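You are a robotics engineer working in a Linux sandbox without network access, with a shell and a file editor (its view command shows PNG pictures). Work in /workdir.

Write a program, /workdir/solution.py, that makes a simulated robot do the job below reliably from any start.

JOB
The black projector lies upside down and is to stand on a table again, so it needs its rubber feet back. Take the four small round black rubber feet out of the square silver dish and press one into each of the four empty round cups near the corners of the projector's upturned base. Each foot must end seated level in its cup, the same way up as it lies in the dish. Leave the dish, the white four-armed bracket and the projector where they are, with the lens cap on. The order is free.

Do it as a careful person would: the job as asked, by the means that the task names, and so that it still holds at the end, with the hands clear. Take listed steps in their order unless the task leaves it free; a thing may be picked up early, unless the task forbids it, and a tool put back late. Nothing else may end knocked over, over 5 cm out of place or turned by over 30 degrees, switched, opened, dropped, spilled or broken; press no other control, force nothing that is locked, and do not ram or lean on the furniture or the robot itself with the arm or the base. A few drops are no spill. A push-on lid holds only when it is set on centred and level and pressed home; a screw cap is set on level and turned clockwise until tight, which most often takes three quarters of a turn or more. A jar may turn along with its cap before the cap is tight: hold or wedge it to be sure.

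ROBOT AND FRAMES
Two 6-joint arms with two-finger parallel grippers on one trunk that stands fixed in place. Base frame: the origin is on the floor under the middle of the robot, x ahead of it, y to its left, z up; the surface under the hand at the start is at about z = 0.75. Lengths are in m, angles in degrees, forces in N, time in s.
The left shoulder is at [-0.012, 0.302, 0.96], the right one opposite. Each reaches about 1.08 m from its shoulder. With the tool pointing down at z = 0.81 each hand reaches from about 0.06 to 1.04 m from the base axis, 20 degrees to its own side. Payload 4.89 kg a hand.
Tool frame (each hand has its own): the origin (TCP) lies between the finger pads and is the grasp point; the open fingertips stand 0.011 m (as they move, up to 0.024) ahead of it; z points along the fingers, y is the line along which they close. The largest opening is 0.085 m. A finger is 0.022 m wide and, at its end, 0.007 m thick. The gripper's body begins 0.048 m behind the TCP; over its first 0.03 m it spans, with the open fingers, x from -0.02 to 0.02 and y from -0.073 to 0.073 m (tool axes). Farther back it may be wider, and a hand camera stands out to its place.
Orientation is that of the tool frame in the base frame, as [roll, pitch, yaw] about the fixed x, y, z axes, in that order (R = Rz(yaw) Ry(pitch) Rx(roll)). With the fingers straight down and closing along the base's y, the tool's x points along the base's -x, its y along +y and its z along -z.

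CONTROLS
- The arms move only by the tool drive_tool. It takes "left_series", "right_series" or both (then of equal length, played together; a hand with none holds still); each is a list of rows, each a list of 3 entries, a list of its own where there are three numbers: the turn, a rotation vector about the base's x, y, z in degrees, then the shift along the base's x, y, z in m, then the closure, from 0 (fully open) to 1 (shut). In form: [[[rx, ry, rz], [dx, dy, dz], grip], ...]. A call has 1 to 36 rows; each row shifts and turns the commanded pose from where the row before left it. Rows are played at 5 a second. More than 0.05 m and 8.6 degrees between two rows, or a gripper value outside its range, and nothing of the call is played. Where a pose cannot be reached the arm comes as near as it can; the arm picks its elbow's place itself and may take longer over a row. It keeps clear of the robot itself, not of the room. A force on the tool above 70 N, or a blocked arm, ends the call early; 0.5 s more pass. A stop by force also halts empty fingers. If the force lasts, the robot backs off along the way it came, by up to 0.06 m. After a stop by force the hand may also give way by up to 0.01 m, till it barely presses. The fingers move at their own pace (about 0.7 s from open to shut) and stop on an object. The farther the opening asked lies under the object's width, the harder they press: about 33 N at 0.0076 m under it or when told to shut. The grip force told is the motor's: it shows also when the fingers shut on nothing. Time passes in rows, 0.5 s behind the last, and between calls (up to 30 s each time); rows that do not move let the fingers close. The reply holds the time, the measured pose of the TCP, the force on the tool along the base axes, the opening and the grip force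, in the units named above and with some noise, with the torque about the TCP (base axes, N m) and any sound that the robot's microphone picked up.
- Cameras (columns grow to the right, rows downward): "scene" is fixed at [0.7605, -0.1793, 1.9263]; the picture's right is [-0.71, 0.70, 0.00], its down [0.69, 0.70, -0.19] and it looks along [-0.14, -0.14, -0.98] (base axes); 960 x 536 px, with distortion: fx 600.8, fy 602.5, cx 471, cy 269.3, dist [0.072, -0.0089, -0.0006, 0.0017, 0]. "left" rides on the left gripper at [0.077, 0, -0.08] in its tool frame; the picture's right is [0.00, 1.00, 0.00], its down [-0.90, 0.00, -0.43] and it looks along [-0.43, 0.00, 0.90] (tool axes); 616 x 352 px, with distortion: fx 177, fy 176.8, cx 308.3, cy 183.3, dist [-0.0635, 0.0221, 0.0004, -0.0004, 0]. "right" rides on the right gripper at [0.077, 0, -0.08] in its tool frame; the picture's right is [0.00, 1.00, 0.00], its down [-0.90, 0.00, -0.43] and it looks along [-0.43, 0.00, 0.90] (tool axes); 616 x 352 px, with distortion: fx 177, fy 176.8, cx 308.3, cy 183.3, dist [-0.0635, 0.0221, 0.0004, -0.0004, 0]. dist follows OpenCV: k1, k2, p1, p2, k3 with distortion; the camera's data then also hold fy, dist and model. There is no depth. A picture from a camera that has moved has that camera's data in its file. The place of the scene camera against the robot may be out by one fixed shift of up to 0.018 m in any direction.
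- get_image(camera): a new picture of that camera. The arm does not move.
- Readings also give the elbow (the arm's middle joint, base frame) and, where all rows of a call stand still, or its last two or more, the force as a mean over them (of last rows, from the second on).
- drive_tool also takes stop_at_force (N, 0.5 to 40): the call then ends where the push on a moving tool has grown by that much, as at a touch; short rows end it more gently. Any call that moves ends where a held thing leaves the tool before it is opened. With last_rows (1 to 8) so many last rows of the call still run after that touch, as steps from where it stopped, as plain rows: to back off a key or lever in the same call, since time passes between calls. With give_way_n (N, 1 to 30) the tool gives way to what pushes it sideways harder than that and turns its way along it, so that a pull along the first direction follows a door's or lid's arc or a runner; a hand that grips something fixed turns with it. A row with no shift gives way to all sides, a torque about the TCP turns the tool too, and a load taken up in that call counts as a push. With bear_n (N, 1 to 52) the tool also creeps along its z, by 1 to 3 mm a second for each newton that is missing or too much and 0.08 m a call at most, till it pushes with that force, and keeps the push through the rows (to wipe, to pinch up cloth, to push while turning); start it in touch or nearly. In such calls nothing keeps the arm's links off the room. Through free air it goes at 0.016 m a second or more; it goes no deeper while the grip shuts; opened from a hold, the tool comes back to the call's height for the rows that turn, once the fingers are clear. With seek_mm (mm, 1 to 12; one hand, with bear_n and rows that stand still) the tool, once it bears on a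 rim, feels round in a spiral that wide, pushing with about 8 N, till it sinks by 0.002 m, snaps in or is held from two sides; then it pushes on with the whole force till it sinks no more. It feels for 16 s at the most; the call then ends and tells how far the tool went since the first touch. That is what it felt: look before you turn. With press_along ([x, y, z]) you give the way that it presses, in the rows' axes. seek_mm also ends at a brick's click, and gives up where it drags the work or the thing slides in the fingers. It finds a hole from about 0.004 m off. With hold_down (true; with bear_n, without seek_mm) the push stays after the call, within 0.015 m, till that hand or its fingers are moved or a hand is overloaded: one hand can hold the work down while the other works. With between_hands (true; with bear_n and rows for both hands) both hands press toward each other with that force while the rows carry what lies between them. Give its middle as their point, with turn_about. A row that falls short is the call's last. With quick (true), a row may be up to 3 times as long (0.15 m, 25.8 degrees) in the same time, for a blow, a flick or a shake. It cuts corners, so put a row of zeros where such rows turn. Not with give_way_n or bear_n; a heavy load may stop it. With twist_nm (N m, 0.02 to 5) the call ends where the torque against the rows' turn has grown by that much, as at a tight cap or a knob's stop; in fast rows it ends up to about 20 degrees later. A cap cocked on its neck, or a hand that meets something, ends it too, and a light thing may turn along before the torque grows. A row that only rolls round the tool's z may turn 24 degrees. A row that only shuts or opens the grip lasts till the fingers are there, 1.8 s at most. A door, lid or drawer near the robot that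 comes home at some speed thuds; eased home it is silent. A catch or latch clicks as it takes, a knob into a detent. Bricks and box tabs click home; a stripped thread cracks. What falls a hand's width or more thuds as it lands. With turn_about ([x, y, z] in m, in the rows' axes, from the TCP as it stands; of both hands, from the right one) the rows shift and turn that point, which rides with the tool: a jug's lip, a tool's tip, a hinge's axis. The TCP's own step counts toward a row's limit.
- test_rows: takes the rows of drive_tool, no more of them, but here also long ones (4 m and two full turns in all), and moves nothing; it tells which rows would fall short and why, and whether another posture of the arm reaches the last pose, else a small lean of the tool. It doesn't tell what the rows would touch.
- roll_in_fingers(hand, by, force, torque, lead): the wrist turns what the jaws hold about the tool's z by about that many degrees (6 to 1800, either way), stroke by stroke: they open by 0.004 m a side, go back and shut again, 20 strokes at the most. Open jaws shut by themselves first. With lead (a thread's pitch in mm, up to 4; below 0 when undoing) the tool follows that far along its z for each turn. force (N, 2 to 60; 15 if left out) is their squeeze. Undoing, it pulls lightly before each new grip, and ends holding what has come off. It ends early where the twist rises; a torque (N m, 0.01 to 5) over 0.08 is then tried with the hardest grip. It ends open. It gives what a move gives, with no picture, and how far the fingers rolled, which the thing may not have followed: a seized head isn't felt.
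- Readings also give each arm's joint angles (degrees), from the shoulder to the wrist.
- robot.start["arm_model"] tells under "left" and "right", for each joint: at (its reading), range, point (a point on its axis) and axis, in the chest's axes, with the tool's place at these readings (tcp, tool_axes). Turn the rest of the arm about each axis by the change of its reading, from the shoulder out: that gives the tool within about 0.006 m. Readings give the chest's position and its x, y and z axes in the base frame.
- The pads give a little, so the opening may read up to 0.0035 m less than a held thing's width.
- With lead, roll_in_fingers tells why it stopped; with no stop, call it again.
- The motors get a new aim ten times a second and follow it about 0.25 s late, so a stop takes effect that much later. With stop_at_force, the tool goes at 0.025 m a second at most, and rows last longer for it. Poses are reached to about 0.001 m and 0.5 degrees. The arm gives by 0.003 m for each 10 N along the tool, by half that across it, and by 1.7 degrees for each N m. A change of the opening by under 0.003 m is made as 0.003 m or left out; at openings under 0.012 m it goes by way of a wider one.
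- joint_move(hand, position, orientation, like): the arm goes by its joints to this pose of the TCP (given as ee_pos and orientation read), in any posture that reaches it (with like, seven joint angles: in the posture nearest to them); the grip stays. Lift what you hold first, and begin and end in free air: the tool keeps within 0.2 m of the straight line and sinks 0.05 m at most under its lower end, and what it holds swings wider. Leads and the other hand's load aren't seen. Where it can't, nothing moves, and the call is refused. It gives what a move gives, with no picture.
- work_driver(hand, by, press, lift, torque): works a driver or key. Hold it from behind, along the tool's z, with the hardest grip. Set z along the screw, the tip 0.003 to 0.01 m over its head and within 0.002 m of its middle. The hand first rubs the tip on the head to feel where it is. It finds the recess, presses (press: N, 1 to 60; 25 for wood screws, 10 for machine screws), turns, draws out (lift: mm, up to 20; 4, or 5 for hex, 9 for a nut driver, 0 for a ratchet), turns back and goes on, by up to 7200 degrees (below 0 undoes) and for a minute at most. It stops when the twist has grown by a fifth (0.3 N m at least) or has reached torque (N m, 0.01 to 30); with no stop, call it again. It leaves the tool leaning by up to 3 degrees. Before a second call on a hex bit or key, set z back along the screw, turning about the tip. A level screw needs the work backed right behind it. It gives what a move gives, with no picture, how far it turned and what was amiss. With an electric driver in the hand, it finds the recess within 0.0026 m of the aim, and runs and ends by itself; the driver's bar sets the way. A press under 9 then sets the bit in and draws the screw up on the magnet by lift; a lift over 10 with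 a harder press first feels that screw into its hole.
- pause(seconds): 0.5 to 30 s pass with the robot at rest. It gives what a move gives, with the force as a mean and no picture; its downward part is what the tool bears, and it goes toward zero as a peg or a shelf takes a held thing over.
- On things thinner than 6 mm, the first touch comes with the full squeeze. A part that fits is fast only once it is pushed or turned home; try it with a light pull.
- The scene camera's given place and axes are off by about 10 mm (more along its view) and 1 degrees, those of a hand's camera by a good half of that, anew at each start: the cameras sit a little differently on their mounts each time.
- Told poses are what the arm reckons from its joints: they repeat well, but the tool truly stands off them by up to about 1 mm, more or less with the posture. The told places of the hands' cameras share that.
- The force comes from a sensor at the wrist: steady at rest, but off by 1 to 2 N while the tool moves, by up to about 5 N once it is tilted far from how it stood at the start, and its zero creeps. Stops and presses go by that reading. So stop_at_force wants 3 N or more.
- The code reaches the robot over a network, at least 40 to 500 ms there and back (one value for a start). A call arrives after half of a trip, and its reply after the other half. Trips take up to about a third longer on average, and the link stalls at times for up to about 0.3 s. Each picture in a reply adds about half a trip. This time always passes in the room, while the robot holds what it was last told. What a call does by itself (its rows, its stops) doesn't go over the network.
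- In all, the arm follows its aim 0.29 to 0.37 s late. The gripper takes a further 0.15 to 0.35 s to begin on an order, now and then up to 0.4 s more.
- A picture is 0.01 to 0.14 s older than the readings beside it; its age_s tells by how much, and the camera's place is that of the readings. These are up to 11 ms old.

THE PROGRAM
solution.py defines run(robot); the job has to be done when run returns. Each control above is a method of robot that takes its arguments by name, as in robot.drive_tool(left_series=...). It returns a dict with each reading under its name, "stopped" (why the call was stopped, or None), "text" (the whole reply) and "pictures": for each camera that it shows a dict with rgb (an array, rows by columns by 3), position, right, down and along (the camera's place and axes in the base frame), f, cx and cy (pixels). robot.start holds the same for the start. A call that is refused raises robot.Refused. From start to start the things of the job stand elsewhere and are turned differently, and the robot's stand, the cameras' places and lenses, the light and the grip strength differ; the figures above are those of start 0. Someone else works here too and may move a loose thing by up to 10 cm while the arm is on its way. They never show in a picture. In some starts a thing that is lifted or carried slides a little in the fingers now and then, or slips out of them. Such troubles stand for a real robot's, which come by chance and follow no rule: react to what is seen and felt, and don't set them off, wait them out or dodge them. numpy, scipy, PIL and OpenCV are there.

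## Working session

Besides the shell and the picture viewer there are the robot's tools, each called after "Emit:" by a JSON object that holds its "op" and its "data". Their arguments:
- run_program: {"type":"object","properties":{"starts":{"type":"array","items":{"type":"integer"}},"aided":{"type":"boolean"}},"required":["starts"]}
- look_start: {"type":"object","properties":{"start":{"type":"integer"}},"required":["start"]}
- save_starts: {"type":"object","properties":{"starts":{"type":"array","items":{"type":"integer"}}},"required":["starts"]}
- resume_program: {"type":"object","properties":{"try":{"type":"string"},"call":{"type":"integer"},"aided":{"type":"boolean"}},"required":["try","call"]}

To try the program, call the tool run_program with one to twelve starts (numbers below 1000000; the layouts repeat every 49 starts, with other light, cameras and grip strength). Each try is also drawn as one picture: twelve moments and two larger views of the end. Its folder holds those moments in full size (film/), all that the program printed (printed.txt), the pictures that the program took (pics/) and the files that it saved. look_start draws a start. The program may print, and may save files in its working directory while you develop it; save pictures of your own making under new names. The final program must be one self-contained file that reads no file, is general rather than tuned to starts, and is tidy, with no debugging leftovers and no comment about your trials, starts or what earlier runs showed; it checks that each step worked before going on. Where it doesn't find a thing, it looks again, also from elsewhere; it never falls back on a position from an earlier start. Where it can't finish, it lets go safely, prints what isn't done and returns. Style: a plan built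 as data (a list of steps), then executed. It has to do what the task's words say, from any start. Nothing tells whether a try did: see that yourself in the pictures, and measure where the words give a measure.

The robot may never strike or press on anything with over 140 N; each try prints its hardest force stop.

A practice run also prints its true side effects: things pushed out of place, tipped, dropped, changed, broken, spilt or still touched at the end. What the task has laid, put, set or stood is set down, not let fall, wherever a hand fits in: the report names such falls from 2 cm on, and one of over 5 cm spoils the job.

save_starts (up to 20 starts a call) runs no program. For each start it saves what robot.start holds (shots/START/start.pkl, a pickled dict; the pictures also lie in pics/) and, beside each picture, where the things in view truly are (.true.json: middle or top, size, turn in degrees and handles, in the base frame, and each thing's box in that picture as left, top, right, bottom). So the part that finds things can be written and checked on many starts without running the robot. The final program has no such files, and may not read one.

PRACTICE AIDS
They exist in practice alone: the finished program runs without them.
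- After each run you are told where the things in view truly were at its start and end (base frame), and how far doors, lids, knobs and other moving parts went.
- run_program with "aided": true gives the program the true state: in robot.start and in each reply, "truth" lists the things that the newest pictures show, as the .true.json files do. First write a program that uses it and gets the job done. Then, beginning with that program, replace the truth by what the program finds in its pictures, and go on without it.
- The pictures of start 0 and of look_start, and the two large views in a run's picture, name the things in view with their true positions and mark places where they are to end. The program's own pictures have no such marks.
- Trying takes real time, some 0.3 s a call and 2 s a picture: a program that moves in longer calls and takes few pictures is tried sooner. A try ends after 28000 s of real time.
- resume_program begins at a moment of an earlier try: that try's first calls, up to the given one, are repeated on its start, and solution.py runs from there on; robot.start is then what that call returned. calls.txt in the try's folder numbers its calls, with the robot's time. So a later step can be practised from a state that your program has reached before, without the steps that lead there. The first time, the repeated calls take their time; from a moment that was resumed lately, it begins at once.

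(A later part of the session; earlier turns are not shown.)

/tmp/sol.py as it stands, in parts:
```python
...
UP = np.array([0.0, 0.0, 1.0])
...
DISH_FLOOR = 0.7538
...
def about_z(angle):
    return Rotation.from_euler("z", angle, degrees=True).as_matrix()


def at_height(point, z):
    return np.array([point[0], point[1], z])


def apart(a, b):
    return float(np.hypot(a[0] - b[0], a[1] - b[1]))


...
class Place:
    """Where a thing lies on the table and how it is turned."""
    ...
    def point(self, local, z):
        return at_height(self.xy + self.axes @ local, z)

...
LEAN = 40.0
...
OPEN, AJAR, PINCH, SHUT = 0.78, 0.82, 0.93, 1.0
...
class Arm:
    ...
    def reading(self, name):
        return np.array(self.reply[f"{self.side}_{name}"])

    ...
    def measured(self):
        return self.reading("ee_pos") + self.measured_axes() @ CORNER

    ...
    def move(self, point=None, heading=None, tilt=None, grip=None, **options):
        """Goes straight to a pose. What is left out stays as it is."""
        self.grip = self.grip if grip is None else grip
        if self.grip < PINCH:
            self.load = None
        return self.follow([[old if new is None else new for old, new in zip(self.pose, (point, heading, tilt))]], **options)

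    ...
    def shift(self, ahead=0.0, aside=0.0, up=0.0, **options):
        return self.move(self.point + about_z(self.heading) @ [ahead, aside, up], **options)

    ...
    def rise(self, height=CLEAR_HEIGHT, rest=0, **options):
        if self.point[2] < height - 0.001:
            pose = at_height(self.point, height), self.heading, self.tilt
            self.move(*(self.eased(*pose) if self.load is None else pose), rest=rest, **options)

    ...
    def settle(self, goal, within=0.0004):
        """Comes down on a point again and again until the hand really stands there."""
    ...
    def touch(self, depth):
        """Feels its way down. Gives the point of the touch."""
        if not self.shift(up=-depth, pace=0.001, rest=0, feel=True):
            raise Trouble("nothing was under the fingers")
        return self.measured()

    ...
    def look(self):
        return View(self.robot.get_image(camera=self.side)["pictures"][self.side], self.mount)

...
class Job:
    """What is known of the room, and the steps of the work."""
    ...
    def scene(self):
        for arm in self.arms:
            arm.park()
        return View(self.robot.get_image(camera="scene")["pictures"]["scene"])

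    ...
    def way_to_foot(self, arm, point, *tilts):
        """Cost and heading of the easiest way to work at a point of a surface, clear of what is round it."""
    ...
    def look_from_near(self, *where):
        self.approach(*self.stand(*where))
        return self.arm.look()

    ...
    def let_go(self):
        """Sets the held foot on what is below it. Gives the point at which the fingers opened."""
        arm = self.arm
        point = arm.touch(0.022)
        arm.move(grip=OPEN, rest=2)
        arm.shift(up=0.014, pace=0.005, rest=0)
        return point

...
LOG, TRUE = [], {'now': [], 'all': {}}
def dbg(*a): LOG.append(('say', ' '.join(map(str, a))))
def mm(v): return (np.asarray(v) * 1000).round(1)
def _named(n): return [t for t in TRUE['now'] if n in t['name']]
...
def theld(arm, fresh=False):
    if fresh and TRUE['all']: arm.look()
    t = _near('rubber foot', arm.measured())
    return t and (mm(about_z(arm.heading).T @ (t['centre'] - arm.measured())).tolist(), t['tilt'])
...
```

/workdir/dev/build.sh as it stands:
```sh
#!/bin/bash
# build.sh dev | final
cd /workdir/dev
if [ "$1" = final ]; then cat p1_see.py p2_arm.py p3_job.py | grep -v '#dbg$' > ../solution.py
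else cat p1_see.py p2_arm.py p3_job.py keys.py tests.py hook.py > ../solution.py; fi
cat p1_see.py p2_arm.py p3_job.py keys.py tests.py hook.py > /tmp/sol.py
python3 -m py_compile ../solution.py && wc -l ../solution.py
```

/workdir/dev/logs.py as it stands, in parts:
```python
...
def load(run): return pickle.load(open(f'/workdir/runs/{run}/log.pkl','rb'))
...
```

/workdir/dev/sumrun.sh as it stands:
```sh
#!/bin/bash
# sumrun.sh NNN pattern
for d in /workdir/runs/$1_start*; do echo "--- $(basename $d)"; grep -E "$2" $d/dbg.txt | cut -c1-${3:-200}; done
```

View /tmp/v.png

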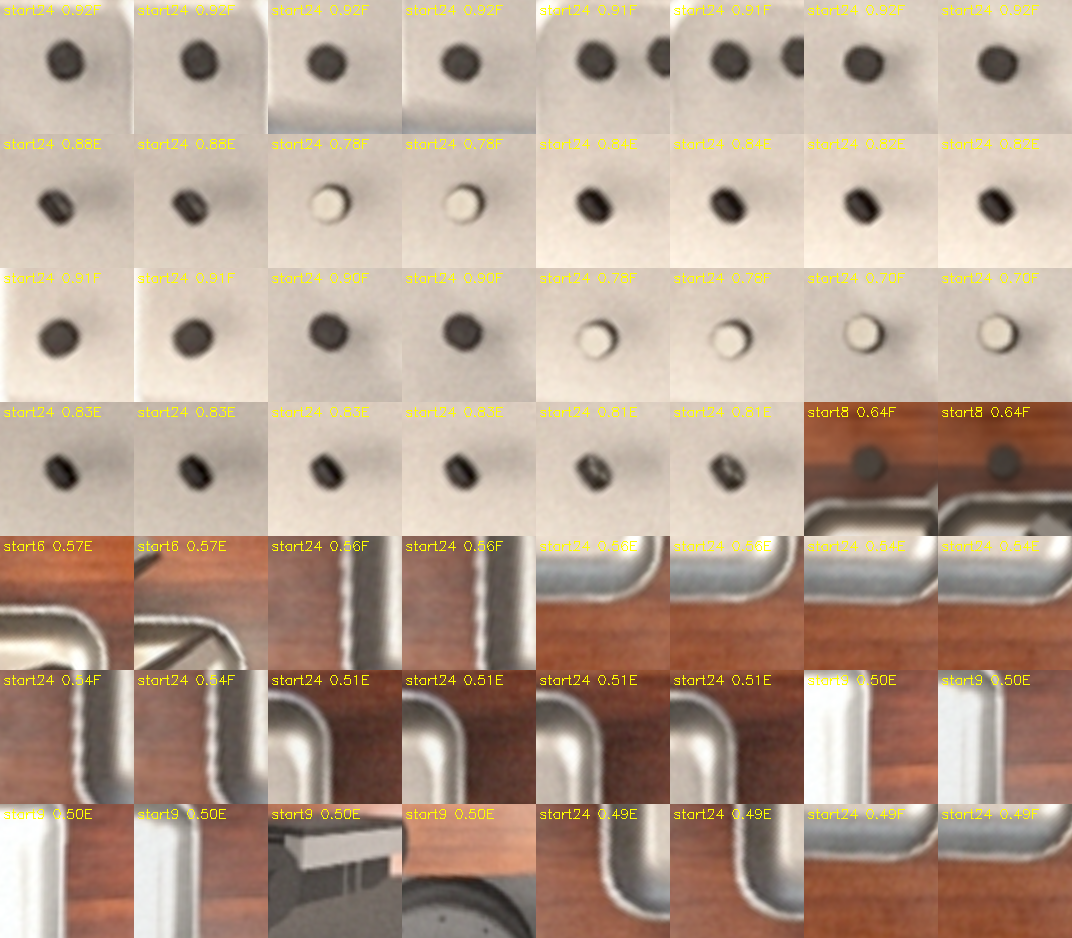

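```bash
cd /workdir; for s in 023_start2 023_start4; do echo "## $s"; grep -n "^==\|^grip\|^held\|TEST\|TROUBLE\|^foot\|lies\|^dish" runs/$s/dbg.txt | cut -c1-170 | head -48; done; echo; cut -c1-220 runs/024_start2/dbg.txt | head -20; echo;  cut -c1-220 runs/025_start2/dbg.txt | head -40
```

```text
## 023_start2
1:== prepare None 0.0
6:dish ([2.0, 0.0], 0.0) ([4.9, -0.5], -0.2)
24:dish ([4.0, 4.0], 0.0) ([2.5, -2.4], -0.8)
40:== measure lens side rear 77.4
46:== fetch lens side rear 98.5
48:dish ([0.0, 0.0], 0.0) ([-6.4, -3.3], -0.1)
50:foot 4 [-0.8, -0.6, 0.3] 5.1 1.0
51:grip floor -1.8 up 0.7 0.0104 26.9
52:held [-0.1 -0.1  1.1] true ([-1.1, -0.2, 1.1], 0)
53:== carry lens side rear 127.0
54:TEST high
57:TROUBLE carry right arm: the foot slipped out of the fingers at [ 0.5842 -0.057   0.8769] [([0.548, -0.068, 0.756], 0), ([0.587, -0.075, 0.752], 180), ([0.548, -0.032,
58:== measure lens side front 137.3
64:== fetch lens side front 156.3
66:dish ([0.0, 0.0], 0.0) ([-6.3, -2.7], -0.2)
68:foot 3 [-0.9, -0.2, 0.3] 4.8 1.0
69:grip floor -2.1 up 0.4 0.01 26.9
70:held [0.1 0.  1.7] true ([-0.6, -0.5, 1.8], 1)
71:== carry lens side front 184.7
72:TEST edge
75:TROUBLE carry right arm: the foot slipped out of the fingers at [ 0.7389 -0.1234  0.8772] []
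76:== measure vent side rear 198.1
82:== fetch vent side rear 225.2
84:dish ([-1.0, -0.0], 0.0) ([-7.9, -0.6], -0.2)
86:foot 2 None 5.0 0.94
87:grip floor -2.0 up 0.2 0.01 26.5
88:held [0.3 0.  1.8] true None
89:== carry vent side rear 250.4
90:TEST mid
92:TROUBLE carry left arm: the foot slipped out of the fingers at [ 0.6591 -0.0202  0.8194] []
93:== measure vent side front 261.2
99:== fetch vent side front 276.8
101:dish ([-1.0, -0.0], 0.0) ([-8.4, -0.4], -0.2)
103:foot 1 None 4.9 1.0
104:grip floor -2.3 up 0.4 0.0104 26.5
105:held [0.5 0.1 1.9] true None
106:== carry vent side front 298.5
116:TROUBLE carry the cup is not where it was at [0.7669 0.1183 0.8772] []
132:== measure lens side rear 415.0
134:TROUBLE measure left arm: it fell short of its aim at [ 0.9312 -0.1436  0.958 ] []
150:== measure lens side front 522.3
152:TROUBLE measure left arm: it fell short of its aim at [ 0.9308 -0.1434  0.9621] []
168:== measure vent side rear 627.6
176:TROUBLE measure the projector's base is not at its height at [0.926  0.0728 0.864 ] []
180:dish ([-109.0, 160.0], 30.0) None
183:dish ([-117.0, 268.0], 6.0) None
187:== measure vent side front 701.8
193:== fetch vent side front 718.0
## 023_start4
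1:== prepare None 0.0
6:dish ([-8.0, -2.0], 0.0) None
22:== measure lens side rear 37.3
28:== fetch lens side rear 57.2
30:dish ([0.0, 0.0], 0.0) None
32:foot 3 [0.7, -1.1, 0.3] 5.0 1.0
33:grip floor -1.9 up 0.7 0.0099 24.9
34:held [0.6 0.  1.2] true ([1.3, 0.3, 1.2], 0)
35:== carry lens side rear 82.5
36:TEST high
39:TROUBLE carry right arm: the foot slipped out of the fingers at [ 0.5547 -0.0775  0.8768] [([0.512, -0.068, 0.756], 0), ([0.512, -0.032, 0.756], 0)]
40:== measure lens side front 92.0
46:== fetch lens side front 109.9
48:dish ([0.0, 0.0], 0.0) None
50:foot 4 [0.4, -1.0, 0.3] 4.9 0.96
51:grip floor -2.0 up 0.5 0.0099 25.2
52:held [ 0.3 -0.3  1.5] true ([0.9, -0.2, 1.3], 0)
53:== carry lens side front 137.2
54:TEST edge
57:TROUBLE carry right arm: the foot slipped out of the fingers at [ 0.5698 -0.1981  0.8767] []
58:== measure vent side rear 148.2
64:== fetch vent side rear 164.4
66:dish ([0.0, 0.0], 0.0) None
68:foot 3 [0.8, -1.0, -0.7] 5.0 1.0
69:TROUBLE fetch the fingers met something beside the foot at [ 0.5557 -0.0516  0.759 ] [([0.512, -0.068, 0.756], 0), ([0.555, -0.05, 0.756], 0), ([0.494, -0.043, 0.758],
70:== measure vent side front 181.3
76:== fetch vent side front 197.9
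78:dish ([0.0, 2.0], 0.0) None
80:foot 3 [0.6, -1.3, 0.3] 4.9 0.98
81:grip floor -2.1 up 0.6 0.0103 25.4
82:held [0.6 0.3 1.5] true ([1.0, 0.2, 1.9], 0)
83:== carry vent side front 227.7
86:== regrip vent side front 242.5
88:grip floor -0.5 up 0.7 0.0099 25.4
89:held [ 0.3 -0.1 -0.2] true ([0.4, 0.9, 0.2], 0)
90:== insert vent side front 263.6
92:TROUBLE insert right arm: the foot slipped out of the fingers at [ 0.7057 -0.2394  0.8776] [([0.55, -0.065, 0.757], 0), ([0.555, -0.05, 0.757], 0), ([0.494, -0.043, 0.
93:== measure lens side rear 267.6
99:== fetch lens side rear 284.0
101:dish ([0.0, 2.0], 0.0) None
103:foot 2 [1.3, -1.2, -0.7] 5.0 0.98
104:grip floor -1.1 up 0.2 0.0099 25.6
105:held [-0.   0.3  0.9] true ([1.2, -0.3, 0.5], 0)
106:== carry lens side rear 314.1
116:TROUBLE carry the cup is not where it was at [ 0.5485 -0.4949  0.8768] [([0.548, -0.494, 0.878], 0), ([0.706, -0.258, 0.861], 180), ([0.55, -0.434, 0.878], 151)]
144:== measure lens side front 438.1
152:TROUBLE measure the projector's base is not at its height at [ 0.5347 -0.3294  0.87  ] [([0.534, -0.329, 0.871], 7), ([0.706, -0.258, 0.861], 180), ([0.509, -0.295, 0
186:== measure vent side rear 589.1

cut: runs/024_start2/dbg.txt: No such file or directory
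cut: runs/025_start2/dbg.txt: No such file or directory
```

```bash
cd /workdir; ls runs/024_start2 runs/025_start2; cut -c1-260 runs/024_start2/printed.txt | head -20; echo;  cut -c1-260 runs/025_start2/printed.txt | head -60; head -3 runs/025_start2/calls.txt | cut -c1-200; tail -30 runs/025_start2/calls.txt | cut -c1-200
```

```text
runs/024_start2:
calls.txt
film
film.png
pics
printed.txt
solution.py

runs/025_start2:
calls.txt
film
film.png
pics
printed.txt
solution.py
start [0.5485, -0.0208, 0.7797] [1.0, 0.1, 3.6] [0.34, 0.12, -0.1] 0.0189 0.0 None [('screw ', [0.531, -0.046, 0.756], 0)]
rest [0.5486, -0.0208, 0.7798] [0.9, 0.0, 3.5] [0.35, 0.11, -0.1] 0.0189 0.1 None [('screw ', [0.531, -0.046, 0.756], 0)]
pinch [0.5485, -0.0208, 0.7798] [1.0, 0.0, 3.8] [0.37, 0.11, -0.1] 0.0104 27.7 None [('screw ', [0.531, -0.046, 0.756], 0)]
up [0.5488, -0.0207, 0.7817] [0.7, 0.1, 3.6] [0.34, 0.08, -0.08] 0.0104 27.2 None [('screw ', [0.531, -0.046, 0.756], 0)]
up [0.5486, -0.021, 0.7839] [0.6, -0.2, 3.6] [0.37, 0.07, -0.07] 0.0104 28.0 None [('screw ', [0.531, -0.046, 0.756], 0)]
up [0.5488, -0.0207, 0.7858] [0.8, -0.3, 3.4] [0.36, 0.09, -0.09] 0.0104 27.6 None [('screw ', [0.531, -0.046, 0.756], 0)]
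up [0.5489, -0.021, 0.7878] [1.2, 0.0, 3.4] [0.32, 0.14, -0.14] 0.0104 27.7 None [('screw ', [0.531, -0.046, 0.756], 0)]
up [0.5487, -0.021, 0.7899] [1.1, 0.1, 3.6] [0.34, 0.13, -0.12] 0.0104 27.3 None [('screw ', [0.531, -0.046, 0.756], 0)]
lifted []
open [0.5487, -0.021, 0.79] [1.3, 0.2, 3.7] [0.35, 0.15, -0.13] 0.0189 0.1 None []
opened []
up [0.5487, -0.0208, 0.7994] [0.9, -0.1, 3.3] [0.33, 0.11, -0.09] 0.0189 0.0 None []
away []

start [0.5486, -0.0209, 0.7933] [1.0, -0.1, 2.9] [0.34, 0.11, -0.11] 0.0104 27.1 None []
lifted []
lifted []
rest [0.5486, -0.0209, 0.7933] [1.0, -0.1, 3.0] [0.36, 0.1, -0.11] 0.0104 27.0 None []
open [0.5486, -0.0209, 0.7933] [1.1, -0.2, 3.6] [0.36, 0.12, -0.11] 0.0192 0.1 None []
opened []
opened []
up [0.5488, -0.0209, 0.8031] [0.8, 0.1, 3.5] [0.32, 0.1, -0.1] 0.0192 0.0 None []
away []
away []
1 3.0 s drive_tool
2 6.1 s drive_tool
3 6.2 s get_image
171 269.6 s get_image
172 270.9 s drive_tool
173 271.0 s get_image
174 272.4 s drive_tool
175 273.6 s drive_tool
176 276.8 s drive_tool
177 278.5 s drive_tool
178 281.6 s drive_tool
179 281.7 s get_image
180 284.6 s drive_tool
181 284.8 s get_image
182 286.4 s drive_tool
183 286.5 s get_image
184 287.7 s drive_tool
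185 288.9 s drive_tool
186 290.2 s drive_tool
187 292.9 s drive_tool
188 293.9 s drive_tool
189 295.2 s drive_tool
190 297.0 s drive_tool
191 298.5 s drive_tool
192 298.6 s get_image
193 298.9 s get_image
194 301.0 s drive_tool
195 303.5 s drive_tool
196 303.6 s get_image
197 303.9 s get_image
198 305.4 s drive_tool
199 305.6 s get_image
200 305.8 s get_image
```

```bash
cd /workdir; python3 - <<'E'
import json,glob
t=json.load(open(sorted(glob.glob('shots/0/pics/*scene*.true.json'))[0]))
t=t if isinstance(t,list) else t.get('things',t)
for x in t: print({k:v for k,v in x.items() if k!='box'})
E
cat runs/028_start1/printed.txt | head; ls runs/028_start1
```

```text
{'name': 'rubber foot', 'centre': [0.548, -0.118, 0.756], 'size': [0.01, 0.01, 0.005], 'yaw': -90.0, 'tilt': 0, 'foot_top_z': [0.754, 0.759]}
{'name': 'lens side rear foot cup', 'top': [0.538, -0.472, 0.865], 'size': [0.012, 0.012], 'yaw': -171.0}
{'name': 'rubber foot', 'centre': [0.512, -0.118, 0.756], 'size': [0.01, 0.01, 0.005], 'yaw': -90.0, 'tilt': 0, 'foot_top_z': [0.754, 0.759]}
{'name': 'lens side front foot cup', 'top': [0.514, -0.315, 0.865], 'size': [0.012, 0.012], 'yaw': -171.0}
{'name': 'rubber foot', 'centre': [0.548, -0.082, 0.756], 'size': [0.01, 0.01, 0.005], 'yaw': -90.0, 'tilt': 0, 'foot_top_z': [0.754, 0.759]}
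{'name': 'vent side rear foot cup', 'top': [0.764, -0.437, 0.865], 'size': [0.012, 0.012], 'yaw': -171.0}
{'name': 'rubber foot', 'centre': [0.512, -0.082, 0.756], 'size': [0.01, 0.01, 0.005], 'yaw': -90.0, 'tilt': 0, 'foot_top_z': [0.754, 0.759]}
{'name': 'vent side front foot cup', 'top': [0.74, -0.28, 0.865], 'size': [0.012, 0.012], 'yaw': -171.0}
{'name': 'screw dish', 'centre': [0.53, -0.1, 0.756], 'size': [0.09, 0.09, 0.012], 'yaw': -90.0, 'tilt': 0, 'foot_top_z': [0.75, 0.762]}
{'name': 'projector', 'centre': [0.636, -0.359, 0.81], 'size': [0.32, 0.281, 0.12], 'yaw': -171.0, 'tilt': 0, 'foot_top_z': [0.75, 0.87]}
{'name': 'lens cap', 'centre': [0.532, -0.218, 0.822], 'size': [0.09, 0.09, 0.008], 'yaw': -171.0, 'tilt': 90, 'foot_top_z': [0.777, 0.867]}
{'name': 'ceiling bracket', 'centre': [1.156, -0.34, 0.775], 'size': [0.141, 0.141, 0.003], 'yaw': -90.0, 'tilt': 0, 'foot_top_z': [0.774, 0.776]}
{'name': 'tilt foot', 'centre': [0.606, -0.267, 0.857], 'size': [0.018, 0.018, 0.018], 'yaw': -171.0, 'tilt': 0, 'foot_top_z': [0.848, 0.866]}
{'name': 'focus ring', 'centre': [0.533, -0.228, 0.822], 'handles': [[0.533, -0.229, 0.822]], 'moves': 'turns', 'axis': [-0.15, 0.99, 0.0], 'pivot': [0.534, -0.234, 0.822], 'now': 20.0, 'shut_open': [0.0, 120.0]}
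CRASHcalls.txt
dbg.txt
film
film.png
log.pkl
pics
printed.txt
solution.py
```

```bash
cd /workdir; cp dev/tests.py dev/tests_drag.py; cat > dev/tests.py <<'E'
TESTS = {}
LIMIT = 900
def run(robot):
    job = Job(robot); job.scene()
    T = TRUE['all']; job.dish = Place(T['screw dish']['centre'], 0); job.projector = Place(T['projector']['centre'], T['projector']['yaw'])
    arm = job.arm; mid = job.dish.point((0, 0), DISH_FLOOR); h = job.way_to_foot(arm, mid, LEAN)[1]; ax = about_z(h)
    job.look_from_near(mid, h, LEAN, (-0.05, 0.01, 0.035))
    feet = sorted((np.array(t['centre']) for t in _named('rubber foot')), key=lambda f: ax[:, 0] @ f)
    def where(at):
        arm.look()
        return np.array(min(_named('rubber foot'), key=lambda t: apart(t['centre'], at))['centre'])
    def lift(f, up):
        arm.move(f + 0.014 * UP, h, LEAN, grip=OPEN, rest=3); f = where(f); arm.move(f + 0.004 * UP); z = arm.touch(0.014)[2]
        arm.settle(at_height(f, z + up / 1000), 0.00025); real = arm.measured()[2] - z; F0 = arm.reading('ft_force')
        arm.move(grip=PINCH, rest=3); F1 = arm.reading('ft_force'); z1 = arm.measured()[2] - z
        arm.shift(up=0.008, pace=0.004); g = where(f); d = _named('screw dish')
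        dbg('LIFT up', mm(real), mm(z1), 'floor', mm(z - DISH_FLOOR), 'dF', (F1 - F0).round(1), 'w', arm.reading('width'), 'foot z', g[2], 'dish z', d and d[0]['centre'][2])
        job.let_go(); return where(f)
    def press(f, depth):
        arm.move(f + 0.014 * UP, h, LEAN, grip=SHUT, rest=3); F0 = arm.reading('ft_force'); arm.touch(0.02)
        if depth: arm.shift(up=-depth / 1000, yields=True, rest=4)
        dbg('PRESS', depth, (arm.reading('ft_force') - F0).round(1)); arm.move(f + 0.014 * UP)
    f = feet[0]
    for up in (1.2, 0.8, 0.5, 0.2, 0, -0.4, -1, 1.2): f = lift(f, up)
    f = feet[-1]
    for depth in (0, 1.5, 4, 10): press(f, depth); f = lift(f, 1.2)
    f = lift(f, 1.2)
E
dev/build.sh dev
```

```text
1447 ../solution.py
```

Emit:
{"op": "run_program", "data": {"starts": [1,2,4], "aided": true}}

```text
start 1: the program ran to its end; ended at 380 s after 299 calls; force stops 0; side effects: none; picture: runs/029_start1/film.png
truly, at the start (base frame, m): rubber foot middle [0.598, -0.068, 0.756], turned -90.0 degrees; lens side rear foot cup top [0.747, 0.387, 0.865], turned -3.0 degrees; rubber foot middle [0.562, -0.068, 0.756], turned -90.0 degrees; lens side front foot cup top [0.738, 0.228, 0.865], turned -3.0 degrees; rubber foot middle [0.598, -0.032, 0.756], turned -90.0 degrees; vent side rear foot cup top [0.518, 0.399, 0.865], turned -3.0 degrees; rubber foot middle [0.562, -0.032, 0.756], turned -90.0 degrees; vent side front foot cup top [0.51, 0.24, 0.865], turned -3.0 degrees; screw dish middle [0.58, -0.05, 0.756], turned -90.0 degrees; projector middle [0.627, 0.297, 0.81], turned -3.0 degrees; lens cap middle [0.701, 0.137, 0.822], turned -3.0 degrees; ceiling bracket middle [1.206, -0.29, 0.775], turned -90.0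 degrees; dust filter middle [0.487, 0.334, 0.817], turned -3.0 degrees; tilt foot middle [0.638, 0.2, 0.857], turned -3.0 degrees; focus ring middle [0.701, 0.147, 0.822], turned to 20.0 degrees (shut 0.0, open 120.0)
truly, at the end (base frame, m): rubber foot middle [0.6, -0.069, 0.757], turned -91.0 degrees; lens side rear foot cup top [0.747, 0.387, 0.865], turned -3.0 degrees; lens side front foot cup top [0.738, 0.228, 0.865], turned -3.0 degrees; vent side rear foot cup top [0.518, 0.399, 0.865], turned -3.0 degrees; rubber foot middle [0.565, -0.033, 0.757], turned -91.0 degrees; vent side front foot cup top [0.51, 0.24, 0.865], turned -3.0 degrees; screw dish middle [0.582, -0.051, 0.756], turned -91.0 degrees; projector middle [0.627, 0.297, 0.81], turned -3.0 degrees; lens cap middle [0.701, 0.137, 0.822], turned -3.0 degrees; ceiling bracket middle [1.206, -0.29, 0.775], turned -90.0 degrees; focus ring middle [0.701, 0.147, 0.822], turned to 20.0 degrees (shut 0.0, open 120.0); tilt foot middle [0.638, 0.2, 0.857], turned -3.0 degrees; dust filter middle [0.487, 0.334, 0.817], turned -3.0 degrees
truly, parts that move: focus ring turns from 0 (shut) to 120 (open) degrees: 20 at the start, 20 to 20 on the way, 20 at the end

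start 2: the program ran to its end; ended at 365 s after 263 calls; force stops 0; side effects: none; picture: runs/029_start2/film.png
truly, at the start (base frame, m): lens side rear foot cup top [0.999, -0.106, 0.865], turned -80.0 degrees; lens side front foot cup top [0.843, -0.134, 0.865], turned -80.0 degrees; vent side rear foot cup top [0.96, 0.119, 0.865], turned -80.0 degrees; vent side front foot cup top [0.804, 0.092, 0.865], turned -80.0 degrees; screw dish middle [0.53, -0.05, 0.756], turned -90.0 degrees; projector middle [0.885, -0.01, 0.81], turned -80.0 degrees; lens cap middle [0.746, -0.117, 0.822], turned -80.0 degrees; ceiling bracket middle [1.156, -0.29, 0.775], turned -90.0 degrees; focus ring middle [0.755, -0.116, 0.822], turned to 20.0 degrees (shut 0.0, open 120.0); tilt foot middle [0.793, -0.042, 0.857], turned -80.0 degrees; cross-head screwdriver middle [0.925, -0.436, 0.761], turned 85.0 degrees
truly, at the end (base frame, m): lens side rear foot cup top [0.999, -0.106, 0.865], turned -80.0 degrees; rubber foot middle [0.515, -0.064, 0.756], turned -92.0 degrees; lens side front foot cup top [0.843, -0.134, 0.865], turned -80.0 degrees; rubber foot middle [0.552, -0.03, 0.756], turned -92.0 degrees; vent side rear foot cup top [0.96, 0.119, 0.865], turned -80.0 degrees; rubber foot middle [0.517, -0.028, 0.757], turned -93.0 degrees; vent side front foot cup top [0.804, 0.092, 0.865], turned -80.0 degrees; screw dish middle [0.533, -0.048, 0.756], turned -92.0 degrees; projector middle [0.885, -0.01, 0.81], turned -80.0 degrees; lens cap middle [0.746, -0.117, 0.822], turned -80.0 degrees; ceiling bracket middle [1.156, -0.29, 0.775], turned -90.0 degrees; focus ring middle [0.755, -0.116, 0.822], turned to 20.0 degrees (shut 0.0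, open 120.0); tilt foot middle [0.793, -0.042, 0.857], turned -80.0 degrees; dust filter middle [0.89, 0.135, 0.817], turned -80.0 degrees
truly, parts that move: focus ring turns from 0 (shut) to 120 (open) degrees: 20 at the start, 20 to 20 on the way, 20 at the end

start 4: the program ran to its end; ended at 369 s after 300 calls; force stops 0; side effects: none; picture: runs/029_start4/film.png
truly, at the start (base frame, m): lens side rear foot cup top [0.529, -0.453, 0.865], turned -164.0 degrees; lens side front foot cup top [0.486, -0.301, 0.865], turned -164.0 degrees; vent side rear foot cup top [0.749, -0.391, 0.865], turned -164.0 degrees; vent side front foot cup top [0.706, -0.238, 0.865], turned -164.0 degrees; screw dish middle [0.53, -0.05, 0.756], turned -90.0 degrees; projector middle [0.613, -0.33, 0.81], turned -164.0 degrees; lens cap middle [0.492, -0.203, 0.822], turned -164.0 degrees; ceiling bracket middle [1.156, -0.29, 0.775], turned -90.0 degrees; tilt foot middle [0.572, -0.242, 0.857], turned -164.0 degrees; focus ring middle [0.495, -0.212, 0.822], turned to 20.0 degrees (shut 0.0, open 120.0); dust filter middle [0.758, -0.319, 0.817], turned -164.0 degrees
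truly, at the end (base frame, m): lens side rear foot cup top [0.529, -0.453, 0.865], turned -164.0 degrees; lens side front foot cup top [0.486, -0.301, 0.865], turned -164.0 degrees; rubber foot middle [0.547, -0.032, 0.756], turned -87.0 degrees; vent side rear foot cup top [0.749, -0.391, 0.865], turned -164.0 degrees; rubber foot middle [0.512, -0.032, 0.757], turned -89.0 degrees; vent side front foot cup top [0.706, -0.238, 0.865], turned -164.0 degrees; screw dish middle [0.53, -0.05, 0.756], turned -88.0 degrees; projector middle [0.613, -0.33, 0.81], turned -164.0 degrees; lens cap middle [0.492, -0.203, 0.822], turned -164.0 degrees; ceiling bracket middle [1.156, -0.29, 0.775], turned -90.0 degrees; focus ring middle [0.495, -0.212, 0.822], turned to 20.0 degrees (shut 0.0, open 120.0); tilt foot middle [0.572, -0.242, 0.857], turned -164.0 degrees; dust filter middle [0.758, -0.319, 0.817], turned -164.0 degrees
truly, parts that move: focus ring turns from 0 (shut) to 120 (open) degrees: 20 at the start, 20 to 20 on the way, 20 at the end
```

```bash
cd /workdir; dev/sumrun.sh 029 . 150
```

```text
--- 029_start1
LIFT up 1.4 1.5 floor 0.3 dF [-0.1  0.2 -0.1] w 0.0105 foot z 0.764 dish z 0.756
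  unsettled [ 0.6  0.3 -0. ]
LIFT up 0.8 0.9 floor 0.4 dF [ 0.1 -0.2 -0.1] w 0.0105 foot z 0.764 dish z 0.763
  unsettled [ 0.  -0.3  0.1]
LIFT up 0.4 0.4 floor 0.4 dF [ 0.  -0.3  0.2] w 0.0105 foot z 0.764 dish z 0.764
LIFT up 0.1 0.3 floor 0.4 dF [ 0.1 -0.2 -0.1] w 0.0105 foot z 0.765 dish z 0.764
  unsettled [-0.2 -0.4  0.2]
LIFT up -0.2 0.1 floor 0.5 dF [-0.2  0.   0.3] w 0.0105 foot z 0.764 dish z 0.763
  unsettled [ 0.  -0.4 -0.4]
LIFT up 0.0 -0.1 floor 0.4 dF [ 0.2 -0.2 -0.2] w 0.0105 foot z 0.762 dish z 0.762
  unsettled [-0.9  0.2 -0.9]
LIFT up -0.1 0.3 floor 0.2 dF [ 4.2  3.3 -0.9] w 0.0105 foot z 0.759 dish z 0.758
LIFT up 1.1 1.2 floor 0.4 dF [-0.3 -0.1 -0.2] w 0.0105 foot z 0.765 dish z 0.764
PRESS 0 [-0.2  0.3  1.1]
LIFT up 1.4 1.5 floor 0.4 dF [0.  0.  0.2] w 0.0105 foot z 0.764 dish z 0.756
PRESS 1.5 [0.3 0.2 6. ]
  unsettled [0.1 0.4 0.3]
LIFT up 0.9 0.9 floor 0.4 dF [-0.4  0.   0. ] w 0.0105 foot z 0.765 dish z 0.764
PRESS 4 [-1.3 -0.1 10.8]
  unsettled [0.1 0.5 0. ]
LIFT up 1.2 1.3 floor 0.2 dF [-0.1  0.1  0.1] w 0.0105 foot z 0.764 dish z 0.763
PRESS 10 [-4.4 -1.  26.9]
  unsettled [ 0.2 -0.3 -0.8]
LIFT up 2.0 2.0 floor 0.2 dF [-0.1  0.1 -0.2] w 0.0105 foot z 0.764 dish z 0.763
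  unsettled [ 0.  -0.3  0.5]
LIFT up 0.7 0.7 floor 0.4 dF [0.1 0.3 0. ] w 0.0105 foot z 0.765 dish z 0.764
--- 029_start2
  unsettled [ 0.4 -0.1  0.2]
LIFT up 1.0 1.1 floor 0.6 dF [0.  0.1 0. ] w 0.0104 foot z 0.764 dish z 0.756
LIFT up 0.8 0.8 floor 0.7 dF [ 0.3 -0.1  0. ] w 0.0104 foot z 0.765 dish z 0.756
  unsettled [-0.2  0.4 -0. ]
LIFT up 0.5 0.6 floor 0.6 dF [ 0.  -0.1 -0.3] w 0.0104 foot z 0.764 dish z 0.764
  unsettled [-0.4 -0.3 -0. ]
LIFT up 0.2 0.4 floor 0.5 dF [0. 0. 0.] w 0.0104 foot z 0.764 dish z 0.763
LIFT up -0.2 -0.2 floor 0.7 dF [ 0.7 -0.2  1.4] w 0.0104 foot z 0.764 dish z 0.763
  unsettled [ 0.2 -0.1 -0.4]
LIFT up 0.0 0.2 floor 0.6 dF [ 0.6 -0.1 -0.2] w 0.01 foot z 0.763 dish z 0.762
  unsettled [-0.3 -0.3 -0.7]
LIFT up -0.3 -0.2 floor 0.7 dF [ 2.6  3.1 -0.4] w 0.01 foot z 0.761 dish z 0.756
LIFT up 1.3 1.4 floor 0.5 dF [-0.3  0.  -0.1] w 0.01 foot z 0.764 dish z 0.756
PRESS 0 [-0.3  0.1  1.5]
LIFT up 1.1 1.1 floor 0.4 dF [-0.3  0.1  0.2] w 0.01 foot z 0.765 dish z 0.756
PRESS 1.5 [-0.5  0.3  3.8]
LIFT up 1.2 1.3 floor 0.7 dF [ 0.   0.  -0.1] w 0.01 foot z 0.765 dish z 0.764
PRESS 4 [-1.7 -0.3 11.1]
LIFT up 1.1 1.1 floor 0.6 dF [-0.1  0.1 -0.1] w 0.01 foot z 0.764 dish z 0.763
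PRESS 10 [-3.6 -1.  28.4]
LIFT up 1.4 1.4 floor 0.7 dF [0.  0.  0.2] w 0.01 foot z 0.765 dish z 0.764
LIFT up 1.1 1.1 floor 0.5 dF [-0.1  0.3 -0.2] w 0.01 foot z 0.765 dish z 0.764
--- 029_start4
  unsettled [ 0.2 -0.   0.3]
LIFT up 0.9 1.0 floor 0.6 dF [ 0.   0.2 -0.1] w 0.0103 foot z 0.764 dish z 0.756
LIFT up 1.0 1.0 floor 0.4 dF [ 0.   0.2 -0.1] w 0.0103 foot z 0.764 dish z 0.763
  unsettled [ 0.4 -0.  -0. ]
LIFT up 0.5 0.5 floor 0.5 dF [ 0.   0.  -0.2] w 0.0103 foot z 0.765 dish z 0.764
  unsettled [ 0.8 -0.5  0.4]
LIFT up -0.2 -0.1 floor 0.7 dF [ 0.1 -0.1 -0.4] w 0.0103 foot z 0.765 dish z 0.764
  unsettled [-0.4 -0.4 -0.4]
LIFT up 0.4 0.5 floor 0.2 dF [-0.5 -0.2  1.4] w 0.0103 foot z 0.762 dish z 0.762
  unsettled [ 0.   0.  -0.4]
LIFT up 0.0 0.2 floor 0.4 dF [ 1.6 -1.1 -0.6] w 0.0103 foot z 0.762 dish z 0.761
  unsettled [ 0.5 -0.1 -0.7]
LIFT up -0.3 -0.2 floor 0.6 dF [ 2.9  1.6 -0.3] w 0.0103 foot z 0.76 dish z 0.759
  unsettled [0.3 0.4 0.3]
LIFT up 0.9 0.9 floor 0.6 dF [-0.1  0.1 -0.3] w 0.0103 foot z 0.765 dish z 0.764
PRESS 0 [0.5 0.2 1. ]
  unsettled [ 0.7 -0.7 -0.6]
LIFT up 1.8 1.8 floor 0.7 dF [0.4 0.7 0.1] w 0.0103 foot z 0.765 dish z 0.756
PRESS 1.5 [-0.8  0.   3.7]
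LIFT up 1.1 1.2 floor 0.4 dF [0.3 0.4 0. ] w 0.0103 foot z 0.764 dish z 0.763
PRESS 4 [-0.2 -1.4 10.4]
LIFT up 1.3 1.4 floor 0.6 dF [0.1 0.  0.1] w 0.0103 foot z 0.764 dish z 0.763
PRESS 10 [-3.7 -1.6 28. ]
  unsettled [-0.3  0.4 -0.2]
LIFT up 1.4 1.5 floor 0.5 dF [ 0.  -0.2  0.5] w 0.0103 foot z 0.764 dish z 0.763
LIFT up 1.2 1.2 floor 0.6 dF [-0.2  0.2  0.1] w 0.0103 foot z 0.764 dish z 0.763
```

```bash
cd /workdir; cat > dev/tests.py <<'E'
TESTS = {}
LIMIT = 1100
def run(robot):
    job = Job(robot); job.scene()
    T = TRUE['all']; job.dish = Place(T['screw dish']['centre'], 0); job.projector = Place(T['projector']['centre'], T['projector']['yaw'])
    arm = job.arm; mid = job.dish.point((0, 0), DISH_FLOOR); h = job.way_to_foot(arm, mid, LEAN)[1]; ax = about_z(h)
    job.look_from_near(mid, h, LEAN, (-0.05, 0.01, 0.035))
    feet = sorted((np.array(t['centre']) for t in _named('rubber foot')), key=lambda f: ax[:, 0] @ f)
    def tf(at):
        arm.look()
        return min(_named('rubber foot'), key=lambda t: apart(t['centre'], at))
    where = lambda at: np.array(tf(at)['centre'])
    def grip(f, up=0.8):
        arm.move(f + 0.014 * UP, h, LEAN, grip=OPEN, rest=3); f = where(f); arm.move(f + 0.004 * UP); z = arm.touch(0.014)[2]
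        arm.settle(at_height(f, z + up / 1000)); arm.move(grip=PINCH, rest=3); return z
    def press(f, depth):
        arm.move(f + 0.014 * UP, h, LEAN, grip=SHUT, rest=3); F0 = arm.reading('ft_force'); arm.touch(0.02)
        if depth: arm.shift(up=-depth / 1000, yields=True, rest=4)
        F = (arm.reading('ft_force') - F0)[2].round(1); arm.move(f + 0.014 * UP); return F
    def pull():
        F0 = arm.reading('ft_force')[2]; out = []
        for k in range(16):
            arm.shift(up=0.0015, rest=2, yields=True); out.append(float(round(F0 - arm.reading('ft_force')[2], 1)))
            if k > 2 and max(out[-2:]) < 1: break
        return out, arm.reading('width'), theld(arm, True)
    def release(f, z):
        arm.settle(at_height(f, z + 0.0012)); arm.move(grip=OPEN, rest=3); arm.shift(up=0.012, rest=0); return where(f)
    away = -np.sign(job.projector.xy[1] - job.dish.xy[1]) if abs(job.projector.xy[1] - job.dish.xy[1]) > 0.1 else -1
    grip(feet[0]); arm.rise(0.775); f = at_height(mid + [0.02, away * 0.11, 0], 0.77); arm.move(f); z = job.let_go()[2] - 0.0008; f = where(f)
    z = grip(f); dbg('PULL after let_go', *pull()); f = release(f, z)
    for depth in (None, 0, 1.5, 4, 10, 16, 4, 1.5, 10):
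        F = None if depth is None else press(f, depth)
        z = grip(f); dbg('PULL press', depth, F, *pull()); f = release(f, z)
    arm.rise(0.78)
    for f, tilt, depth, turn in ((feet[1], 15, 2, 0), (feet[2], 60, 2, 0), (feet[3], 15, 10, 0), (feet[1], 40, 2, 25)):
        arm.move(f + 0.02 * UP); f = where(f); F = press(f, depth); z = grip(f); F0 = arm.reading('ft_force'); out = []
        if turn: arm.shift(up=-0.003, yields=True)
        for k in range(1, 6):
            arm.move(heading=h + turn * k / 5, tilt=LEAN + (tilt - LEAN) * k / 5, rest=2, yields=True); out.append((float((arm.reading('ft_force') - F0)[2].round(1)), tf(f)['tilt']))
        arm.move(heading=h, tilt=LEAN, yields=True); arm.shift(up=0.008); t = tf(f); d = _named('screw dish')
        dbg('PEEL', tilt, turn, F, out, 'w', arm.reading('width'), t['centre'][2], t['tilt'], 'dish', d and (d[0]['centre'], d[0]['tilt'], d[0]['yaw']))
        release(f, z)
E
dev/build.sh dev
```

```text
1462 ../solution.py
```

Emit:
{"op": "run_program", "data": {"starts": [1,2], "aided": true}}

```text
start 1: the program ran to its end; ended at 583 s after 475 calls; force stops 0; side effects: none; picture: runs/030_start1/film.png
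truly, at the start (base frame, m): rubber foot middle [0.598, -0.068, 0.756], turned -90.0 degrees; lens side rear foot cup top [0.747, 0.387, 0.865], turned -3.0 degrees; rubber foot middle [0.562, -0.068, 0.756], turned -90.0 degrees; lens side front foot cup top [0.738, 0.228, 0.865], turned -3.0 degrees; rubber foot middle [0.598, -0.032, 0.756], turned -90.0 degrees; vent side rear foot cup top [0.518, 0.399, 0.865], turned -3.0 degrees; rubber foot middle [0.562, -0.032, 0.756], turned -90.0 degrees; vent side front foot cup top [0.51, 0.24, 0.865], turned -3.0 degrees; screw dish middle [0.58, -0.05, 0.756], turned -90.0 degrees; projector middle [0.627, 0.297, 0.81], turned -3.0 degrees; lens cap middle [0.701, 0.137, 0.822], turned -3.0 degrees; ceiling bracket middle [1.206, -0.29, 0.775], turned -90.0 degrees; dust filter middle [0.487, 0.334, 0.817], turned -3.0 degrees; tilt foot middle [0.638, 0.2, 0.857], turned -3.0 degrees; focus ring middle [0.701, 0.147, 0.822], turned to 20.0 degrees (shut 0.0, open 120.0)
truly, at the end (base frame, m): rubber foot middle [0.6, -0.159, 0.753], turned -82.0 degrees; lens side rear foot cup top [0.747, 0.387, 0.865], turned -3.0 degrees; rubber foot middle [0.561, -0.068, 0.757], turned -89.0 degrees; lens side front foot cup top [0.738, 0.228, 0.865], turned -3.0 degrees; rubber foot middle [0.597, -0.033, 0.757], turned -87.0 degrees; vent side rear foot cup top [0.518, 0.399, 0.865], turned -3.0 degrees; rubber foot middle [0.561, -0.033, 0.756], turned -88.0 degrees; vent side front foot cup top [0.51, 0.24, 0.865], turned -3.0 degrees; screw dish middle [0.58, -0.051, 0.756], turned -89.0 degrees; projector middle [0.627, 0.297, 0.81], turned -3.0 degrees; lens cap middle [0.701, 0.137, 0.822], turned -3.0 degrees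; ceiling bracket middle [1.206, -0.29, 0.775], turned -90.0 degrees; focus ring middle [0.701, 0.147, 0.822], turned to 20.0 degrees (shut 0.0, open 120.0); tilt foot middle [0.638, 0.2, 0.857], turned -3.0 degrees; dust filter middle [0.487, 0.334, 0.817], turned -3.0 degrees
truly, parts that move: focus ring turns from 0 (shut) to 120 (open) degrees: 20 at the start, 20 to 20 on the way, 20 at the end

start 2: the program ran to its end; ended at 527 s after 392 calls; force stops 0; side effects: none; picture: runs/030_start2/film.png
truly, at the start (base frame, m): lens side rear foot cup top [0.999, -0.106, 0.865], turned -80.0 degrees; lens side front foot cup top [0.843, -0.134, 0.865], turned -80.0 degrees; vent side rear foot cup top [0.96, 0.119, 0.865], turned -80.0 degrees; vent side front foot cup top [0.804, 0.092, 0.865], turned -80.0 degrees; screw dish middle [0.53, -0.05, 0.756], turned -90.0 degrees; projector middle [0.885, -0.01, 0.81], turned -80.0 degrees; lens cap middle [0.746, -0.117, 0.822], turned -80.0 degrees; ceiling bracket middle [1.156, -0.29, 0.775], turned -90.0 degrees; focus ring middle [0.755, -0.116, 0.822], turned to 20.0 degrees (shut 0.0, open 120.0); tilt foot middle [0.793, -0.042, 0.857], turned -80.0 degrees; cross-head screwdriver middle [0.925, -0.436, 0.761], turned 85.0 degrees
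truly, at the end (base frame, m): rubber foot middle [0.55, -0.158, 0.753], turned -96.0 degrees; lens side rear foot cup top [0.999, -0.106, 0.865], turned -80.0 degrees; rubber foot middle [0.508, -0.064, 0.757], turned -98.0 degrees; lens side front foot cup top [0.843, -0.134, 0.865], turned -80.0 degrees; rubber foot middle [0.548, -0.031, 0.757], turned -95.0 degrees; vent side rear foot cup top [0.96, 0.119, 0.865], turned -80.0 degrees; rubber foot middle [0.513, -0.027, 0.757], turned -97.0 degrees; vent side front foot cup top [0.804, 0.092, 0.865], turned -80.0 degrees; screw dish middle [0.528, -0.048, 0.756], turned -95.0 degrees; projector middle [0.885, -0.01, 0.81], turned -80.0 degrees; lens cap middle [0.746, -0.117, 0.822], turned -80.0 degrees; ceiling bracket middle [1.156, -0.29, 0.775], turned -90.0 degrees; focus ring middle [0.755, -0.116, 0.822], turned to 20.0 degrees (shut 0.0, open 120.0); tilt foot middle [0.793, -0.042, 0.857], turned -80.0 degrees; dust filter middle [0.89, 0.135, 0.817], turned -80.0 degrees
truly, parts that move: focus ring turns from 0 (shut) to 120 (open) degrees: 20 at the start, 20 to 20 on the way, 20 at the end
```

```bash
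cd /workdir; dev/sumrun.sh 030 "PULL|PEEL|CRASH|Trouble" 230
```

```text
--- 030_start1
PULL after let_go [-0.1, 0.4, 0.2, 0.3] 0.0105 ([-0.3, -0.1, 1.4], 0)
PULL press None None [0.5, 0.5, 0.6, 0.9] 0.0105 ([0.4, -0.3, 1.8], 0)
PULL press 0 1.2 [0.2, 0.1, 0.2, 0.3] 0.01 ([1.1, -0.3, 1.4], 1)
PULL press 1.5 3.4 [0.1, 0.5, 0.4, 0.4] 0.0105 ([-0.2, -0.3, 1.9], 0)
PULL press 4 11.1 [0.6, 0.4, 0.5, 0.6] 0.01 ([-0.4, 0.1, 0.9], 2)
PULL press 10 27.6 [0.0, 0.3, 0.3, 0.2] 0.01 ([-0.1, -0.0, 1.9], 0)
PULL press 16 44.6 [-0.1, 0.5, 0.4, 0.4] 0.01 ([-0.1, -0.1, 1.3], 1)
PULL press 4 11.2 [0.1, -0.2, 0.4, 0.2] 0.01 ([-0.5, 0.1, 1.6], 0)
PULL press 1.5 3.6 [0.3, 0.4, 0.8, 0.9] 0.01 ([0.0, 0.3, 0.9], 0)
PULL press 10 27.1 [-0.1, 0.1, 0.2, 0.2] 0.01 ([0.3, -0.0, 1.4], 1)
PEEL 15 0 4.8 [(-0.2, 5), (-0.3, 10), (2.4, 15), (3.0, 20), (3.6, 25)] w 0.0105 0.765 1 dish ([0.579, -0.05, 0.756], 0, -90.0)
PEEL 60 0 5.2 [(-0.3, 4), (3.0, 7), (3.6, 9), (3.7, 13), (3.9, 17)] w 0.0105 0.764 3 dish ([0.579, -0.051, 0.756], 0, -90.0)
PEEL 15 0 25.6 [(-0.1, 4), (0.4, 9), (2.8, 14), (3.6, 19), (4.7, 24)] w 0.0105 0.764 1 dish ([0.58, -0.051, 0.756], 0, -89.0)
PEEL 40 25 5.2 [(9.0, 0), (9.0, 0), (8.9, 0), (8.7, 0), (8.5, 0)] w 0.0105 0.761 0 dish ([0.579, -0.051, 0.761], 1, -89.0)
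--- 030_start2
PULL after let_go [0.2, 0.2, 0.5, 0.5] 0.0104 ([-0.0, 0.1, 1.4], 1)
PULL press None None [0.3, 0.0, -0.1, 0.2] 0.01 ([0.0, -0.0, 1.4], 0)
PULL press 0 1.6 [3.9, 0.4, 0.4, 0.3] 0.01 ([-0.2, -0.1, 1.6], 0)
PULL press 1.5 4.0 [0.1, 0.2, 0.0, 0.0] 0.01 ([0.3, -0.0, 1.0], 0)
PULL press 4 12.0 [0.1, 0.1, 0.4, 0.6] 0.01 ([0.3, -0.0, 1.6], 0)
PULL press 10 29.6 [0.0, 0.0, -0.1, 0.1] 0.01 ([0.5, -0.8, 1.6], 0)
PULL press 16 46.8 [0.6, 0.5, 0.6, 0.6] 0.01 ([-0.0, -0.9, 2.0], 1)
PULL press 4 11.8 [0.2, 0.4, 1.0, 0.8, 0.5] 0.01 ([-0.1, -0.5, 1.4], 0)
PULL press 1.5 3.7 [-0.1, 0.0, 0.1, 0.1] 0.01 ([0.4, -0.2, 1.5], 0)
PULL press 10 28.4 [0.3, 0.8, 0.6, 0.8] 0.01 ([0.2, -0.5, 1.8], 0)
PEEL 15 0 5.0 [(-0.4, 5), (-0.7, 10), (-1.0, 15), (1.2, 20), (1.0, 25)] w 0.0104 0.765 0 dish ([0.53, -0.05, 0.764], 1, -90.0)
PEEL 60 0 4.9 [(0.6, 4), (0.2, 8), (0.9, 12), (3.6, 16), (5.3, 20)] w 0.0104 0.765 0 dish ([0.53, -0.049, 0.756], 0, -90.0)
PEEL 15 0 27.3 [(1.4, 4), (0.9, 5), (1.4, 9), (1.4, 14), (1.6, 19)] w 0.01 0.764 6 dish ([0.53, -0.049, 0.756], 0, -91.0)
PEEL 40 25 5.4 [(7.7, 0), (8.4, 0), (7.5, 0), (7.9, 0), (8.0, 0)] w 0.01 0.761 0 dish ([0.528, -0.047, 0.761], 1, -95.0)
```

```bash
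cd /workdir; grep -h -A2 "  lies" runs/027_*/dbg.txt | sed 's/np.float64//g' | cut -c1-150 | head -50
```

```text
  lies 5.5 58.0 ([-0.3, 2.0, -2.5], 0) None
  way 2.11 30 63 58.0
TROUBLE the fingers met something beside the foot [([0.601, -0.348, 0.753], 0), ([0.661, -0.349, 0.753], 0), ([0.633, -0.041, 0.753], 0), ([0.631, -0.
--
  lies 5.2 40.0 ([-1.0, 1.8, -2.2], 0) None
  way 2.59 12 45 40.0
TROUBLE the fingers met something beside the foot [([0.601, -0.348, 0.753], 0), ([0.661, -0.349, 0.753], 0), ([0.633, -0.041, 0.753], 0), ([0.631, -0.
--
  lies 2.5 40.0 ([87.4, -88.7, -105.5], 0) None
  bench 0.65 [ 15. 100.] 250
  way 0.33 120 140 40.0
--
  lies 0.7 40.0 ([46.9, -308.0, -105.7], 0) None
  dish score 0.84 ([0.0, -2.0], 0.0)
  dish score 0.77 ([-2.0, 0.0], 0.0)
--
  lies -3.2 40.0 ([41.4, -310.9, -105.8], 0) None
  dish score 0.86 ([0.0, -2.0], 0.0)
  dish score 0.76 ([0.0, 0.0], 0.0)
--
  lies -0.7 40.0 ([373.0, -437.9, -106.3], 0) None
  dish score 0.53 ([0.0, -2.0], 0.0)
  dish score 0.67 ([-2.0, 0.0], 0.0)
```

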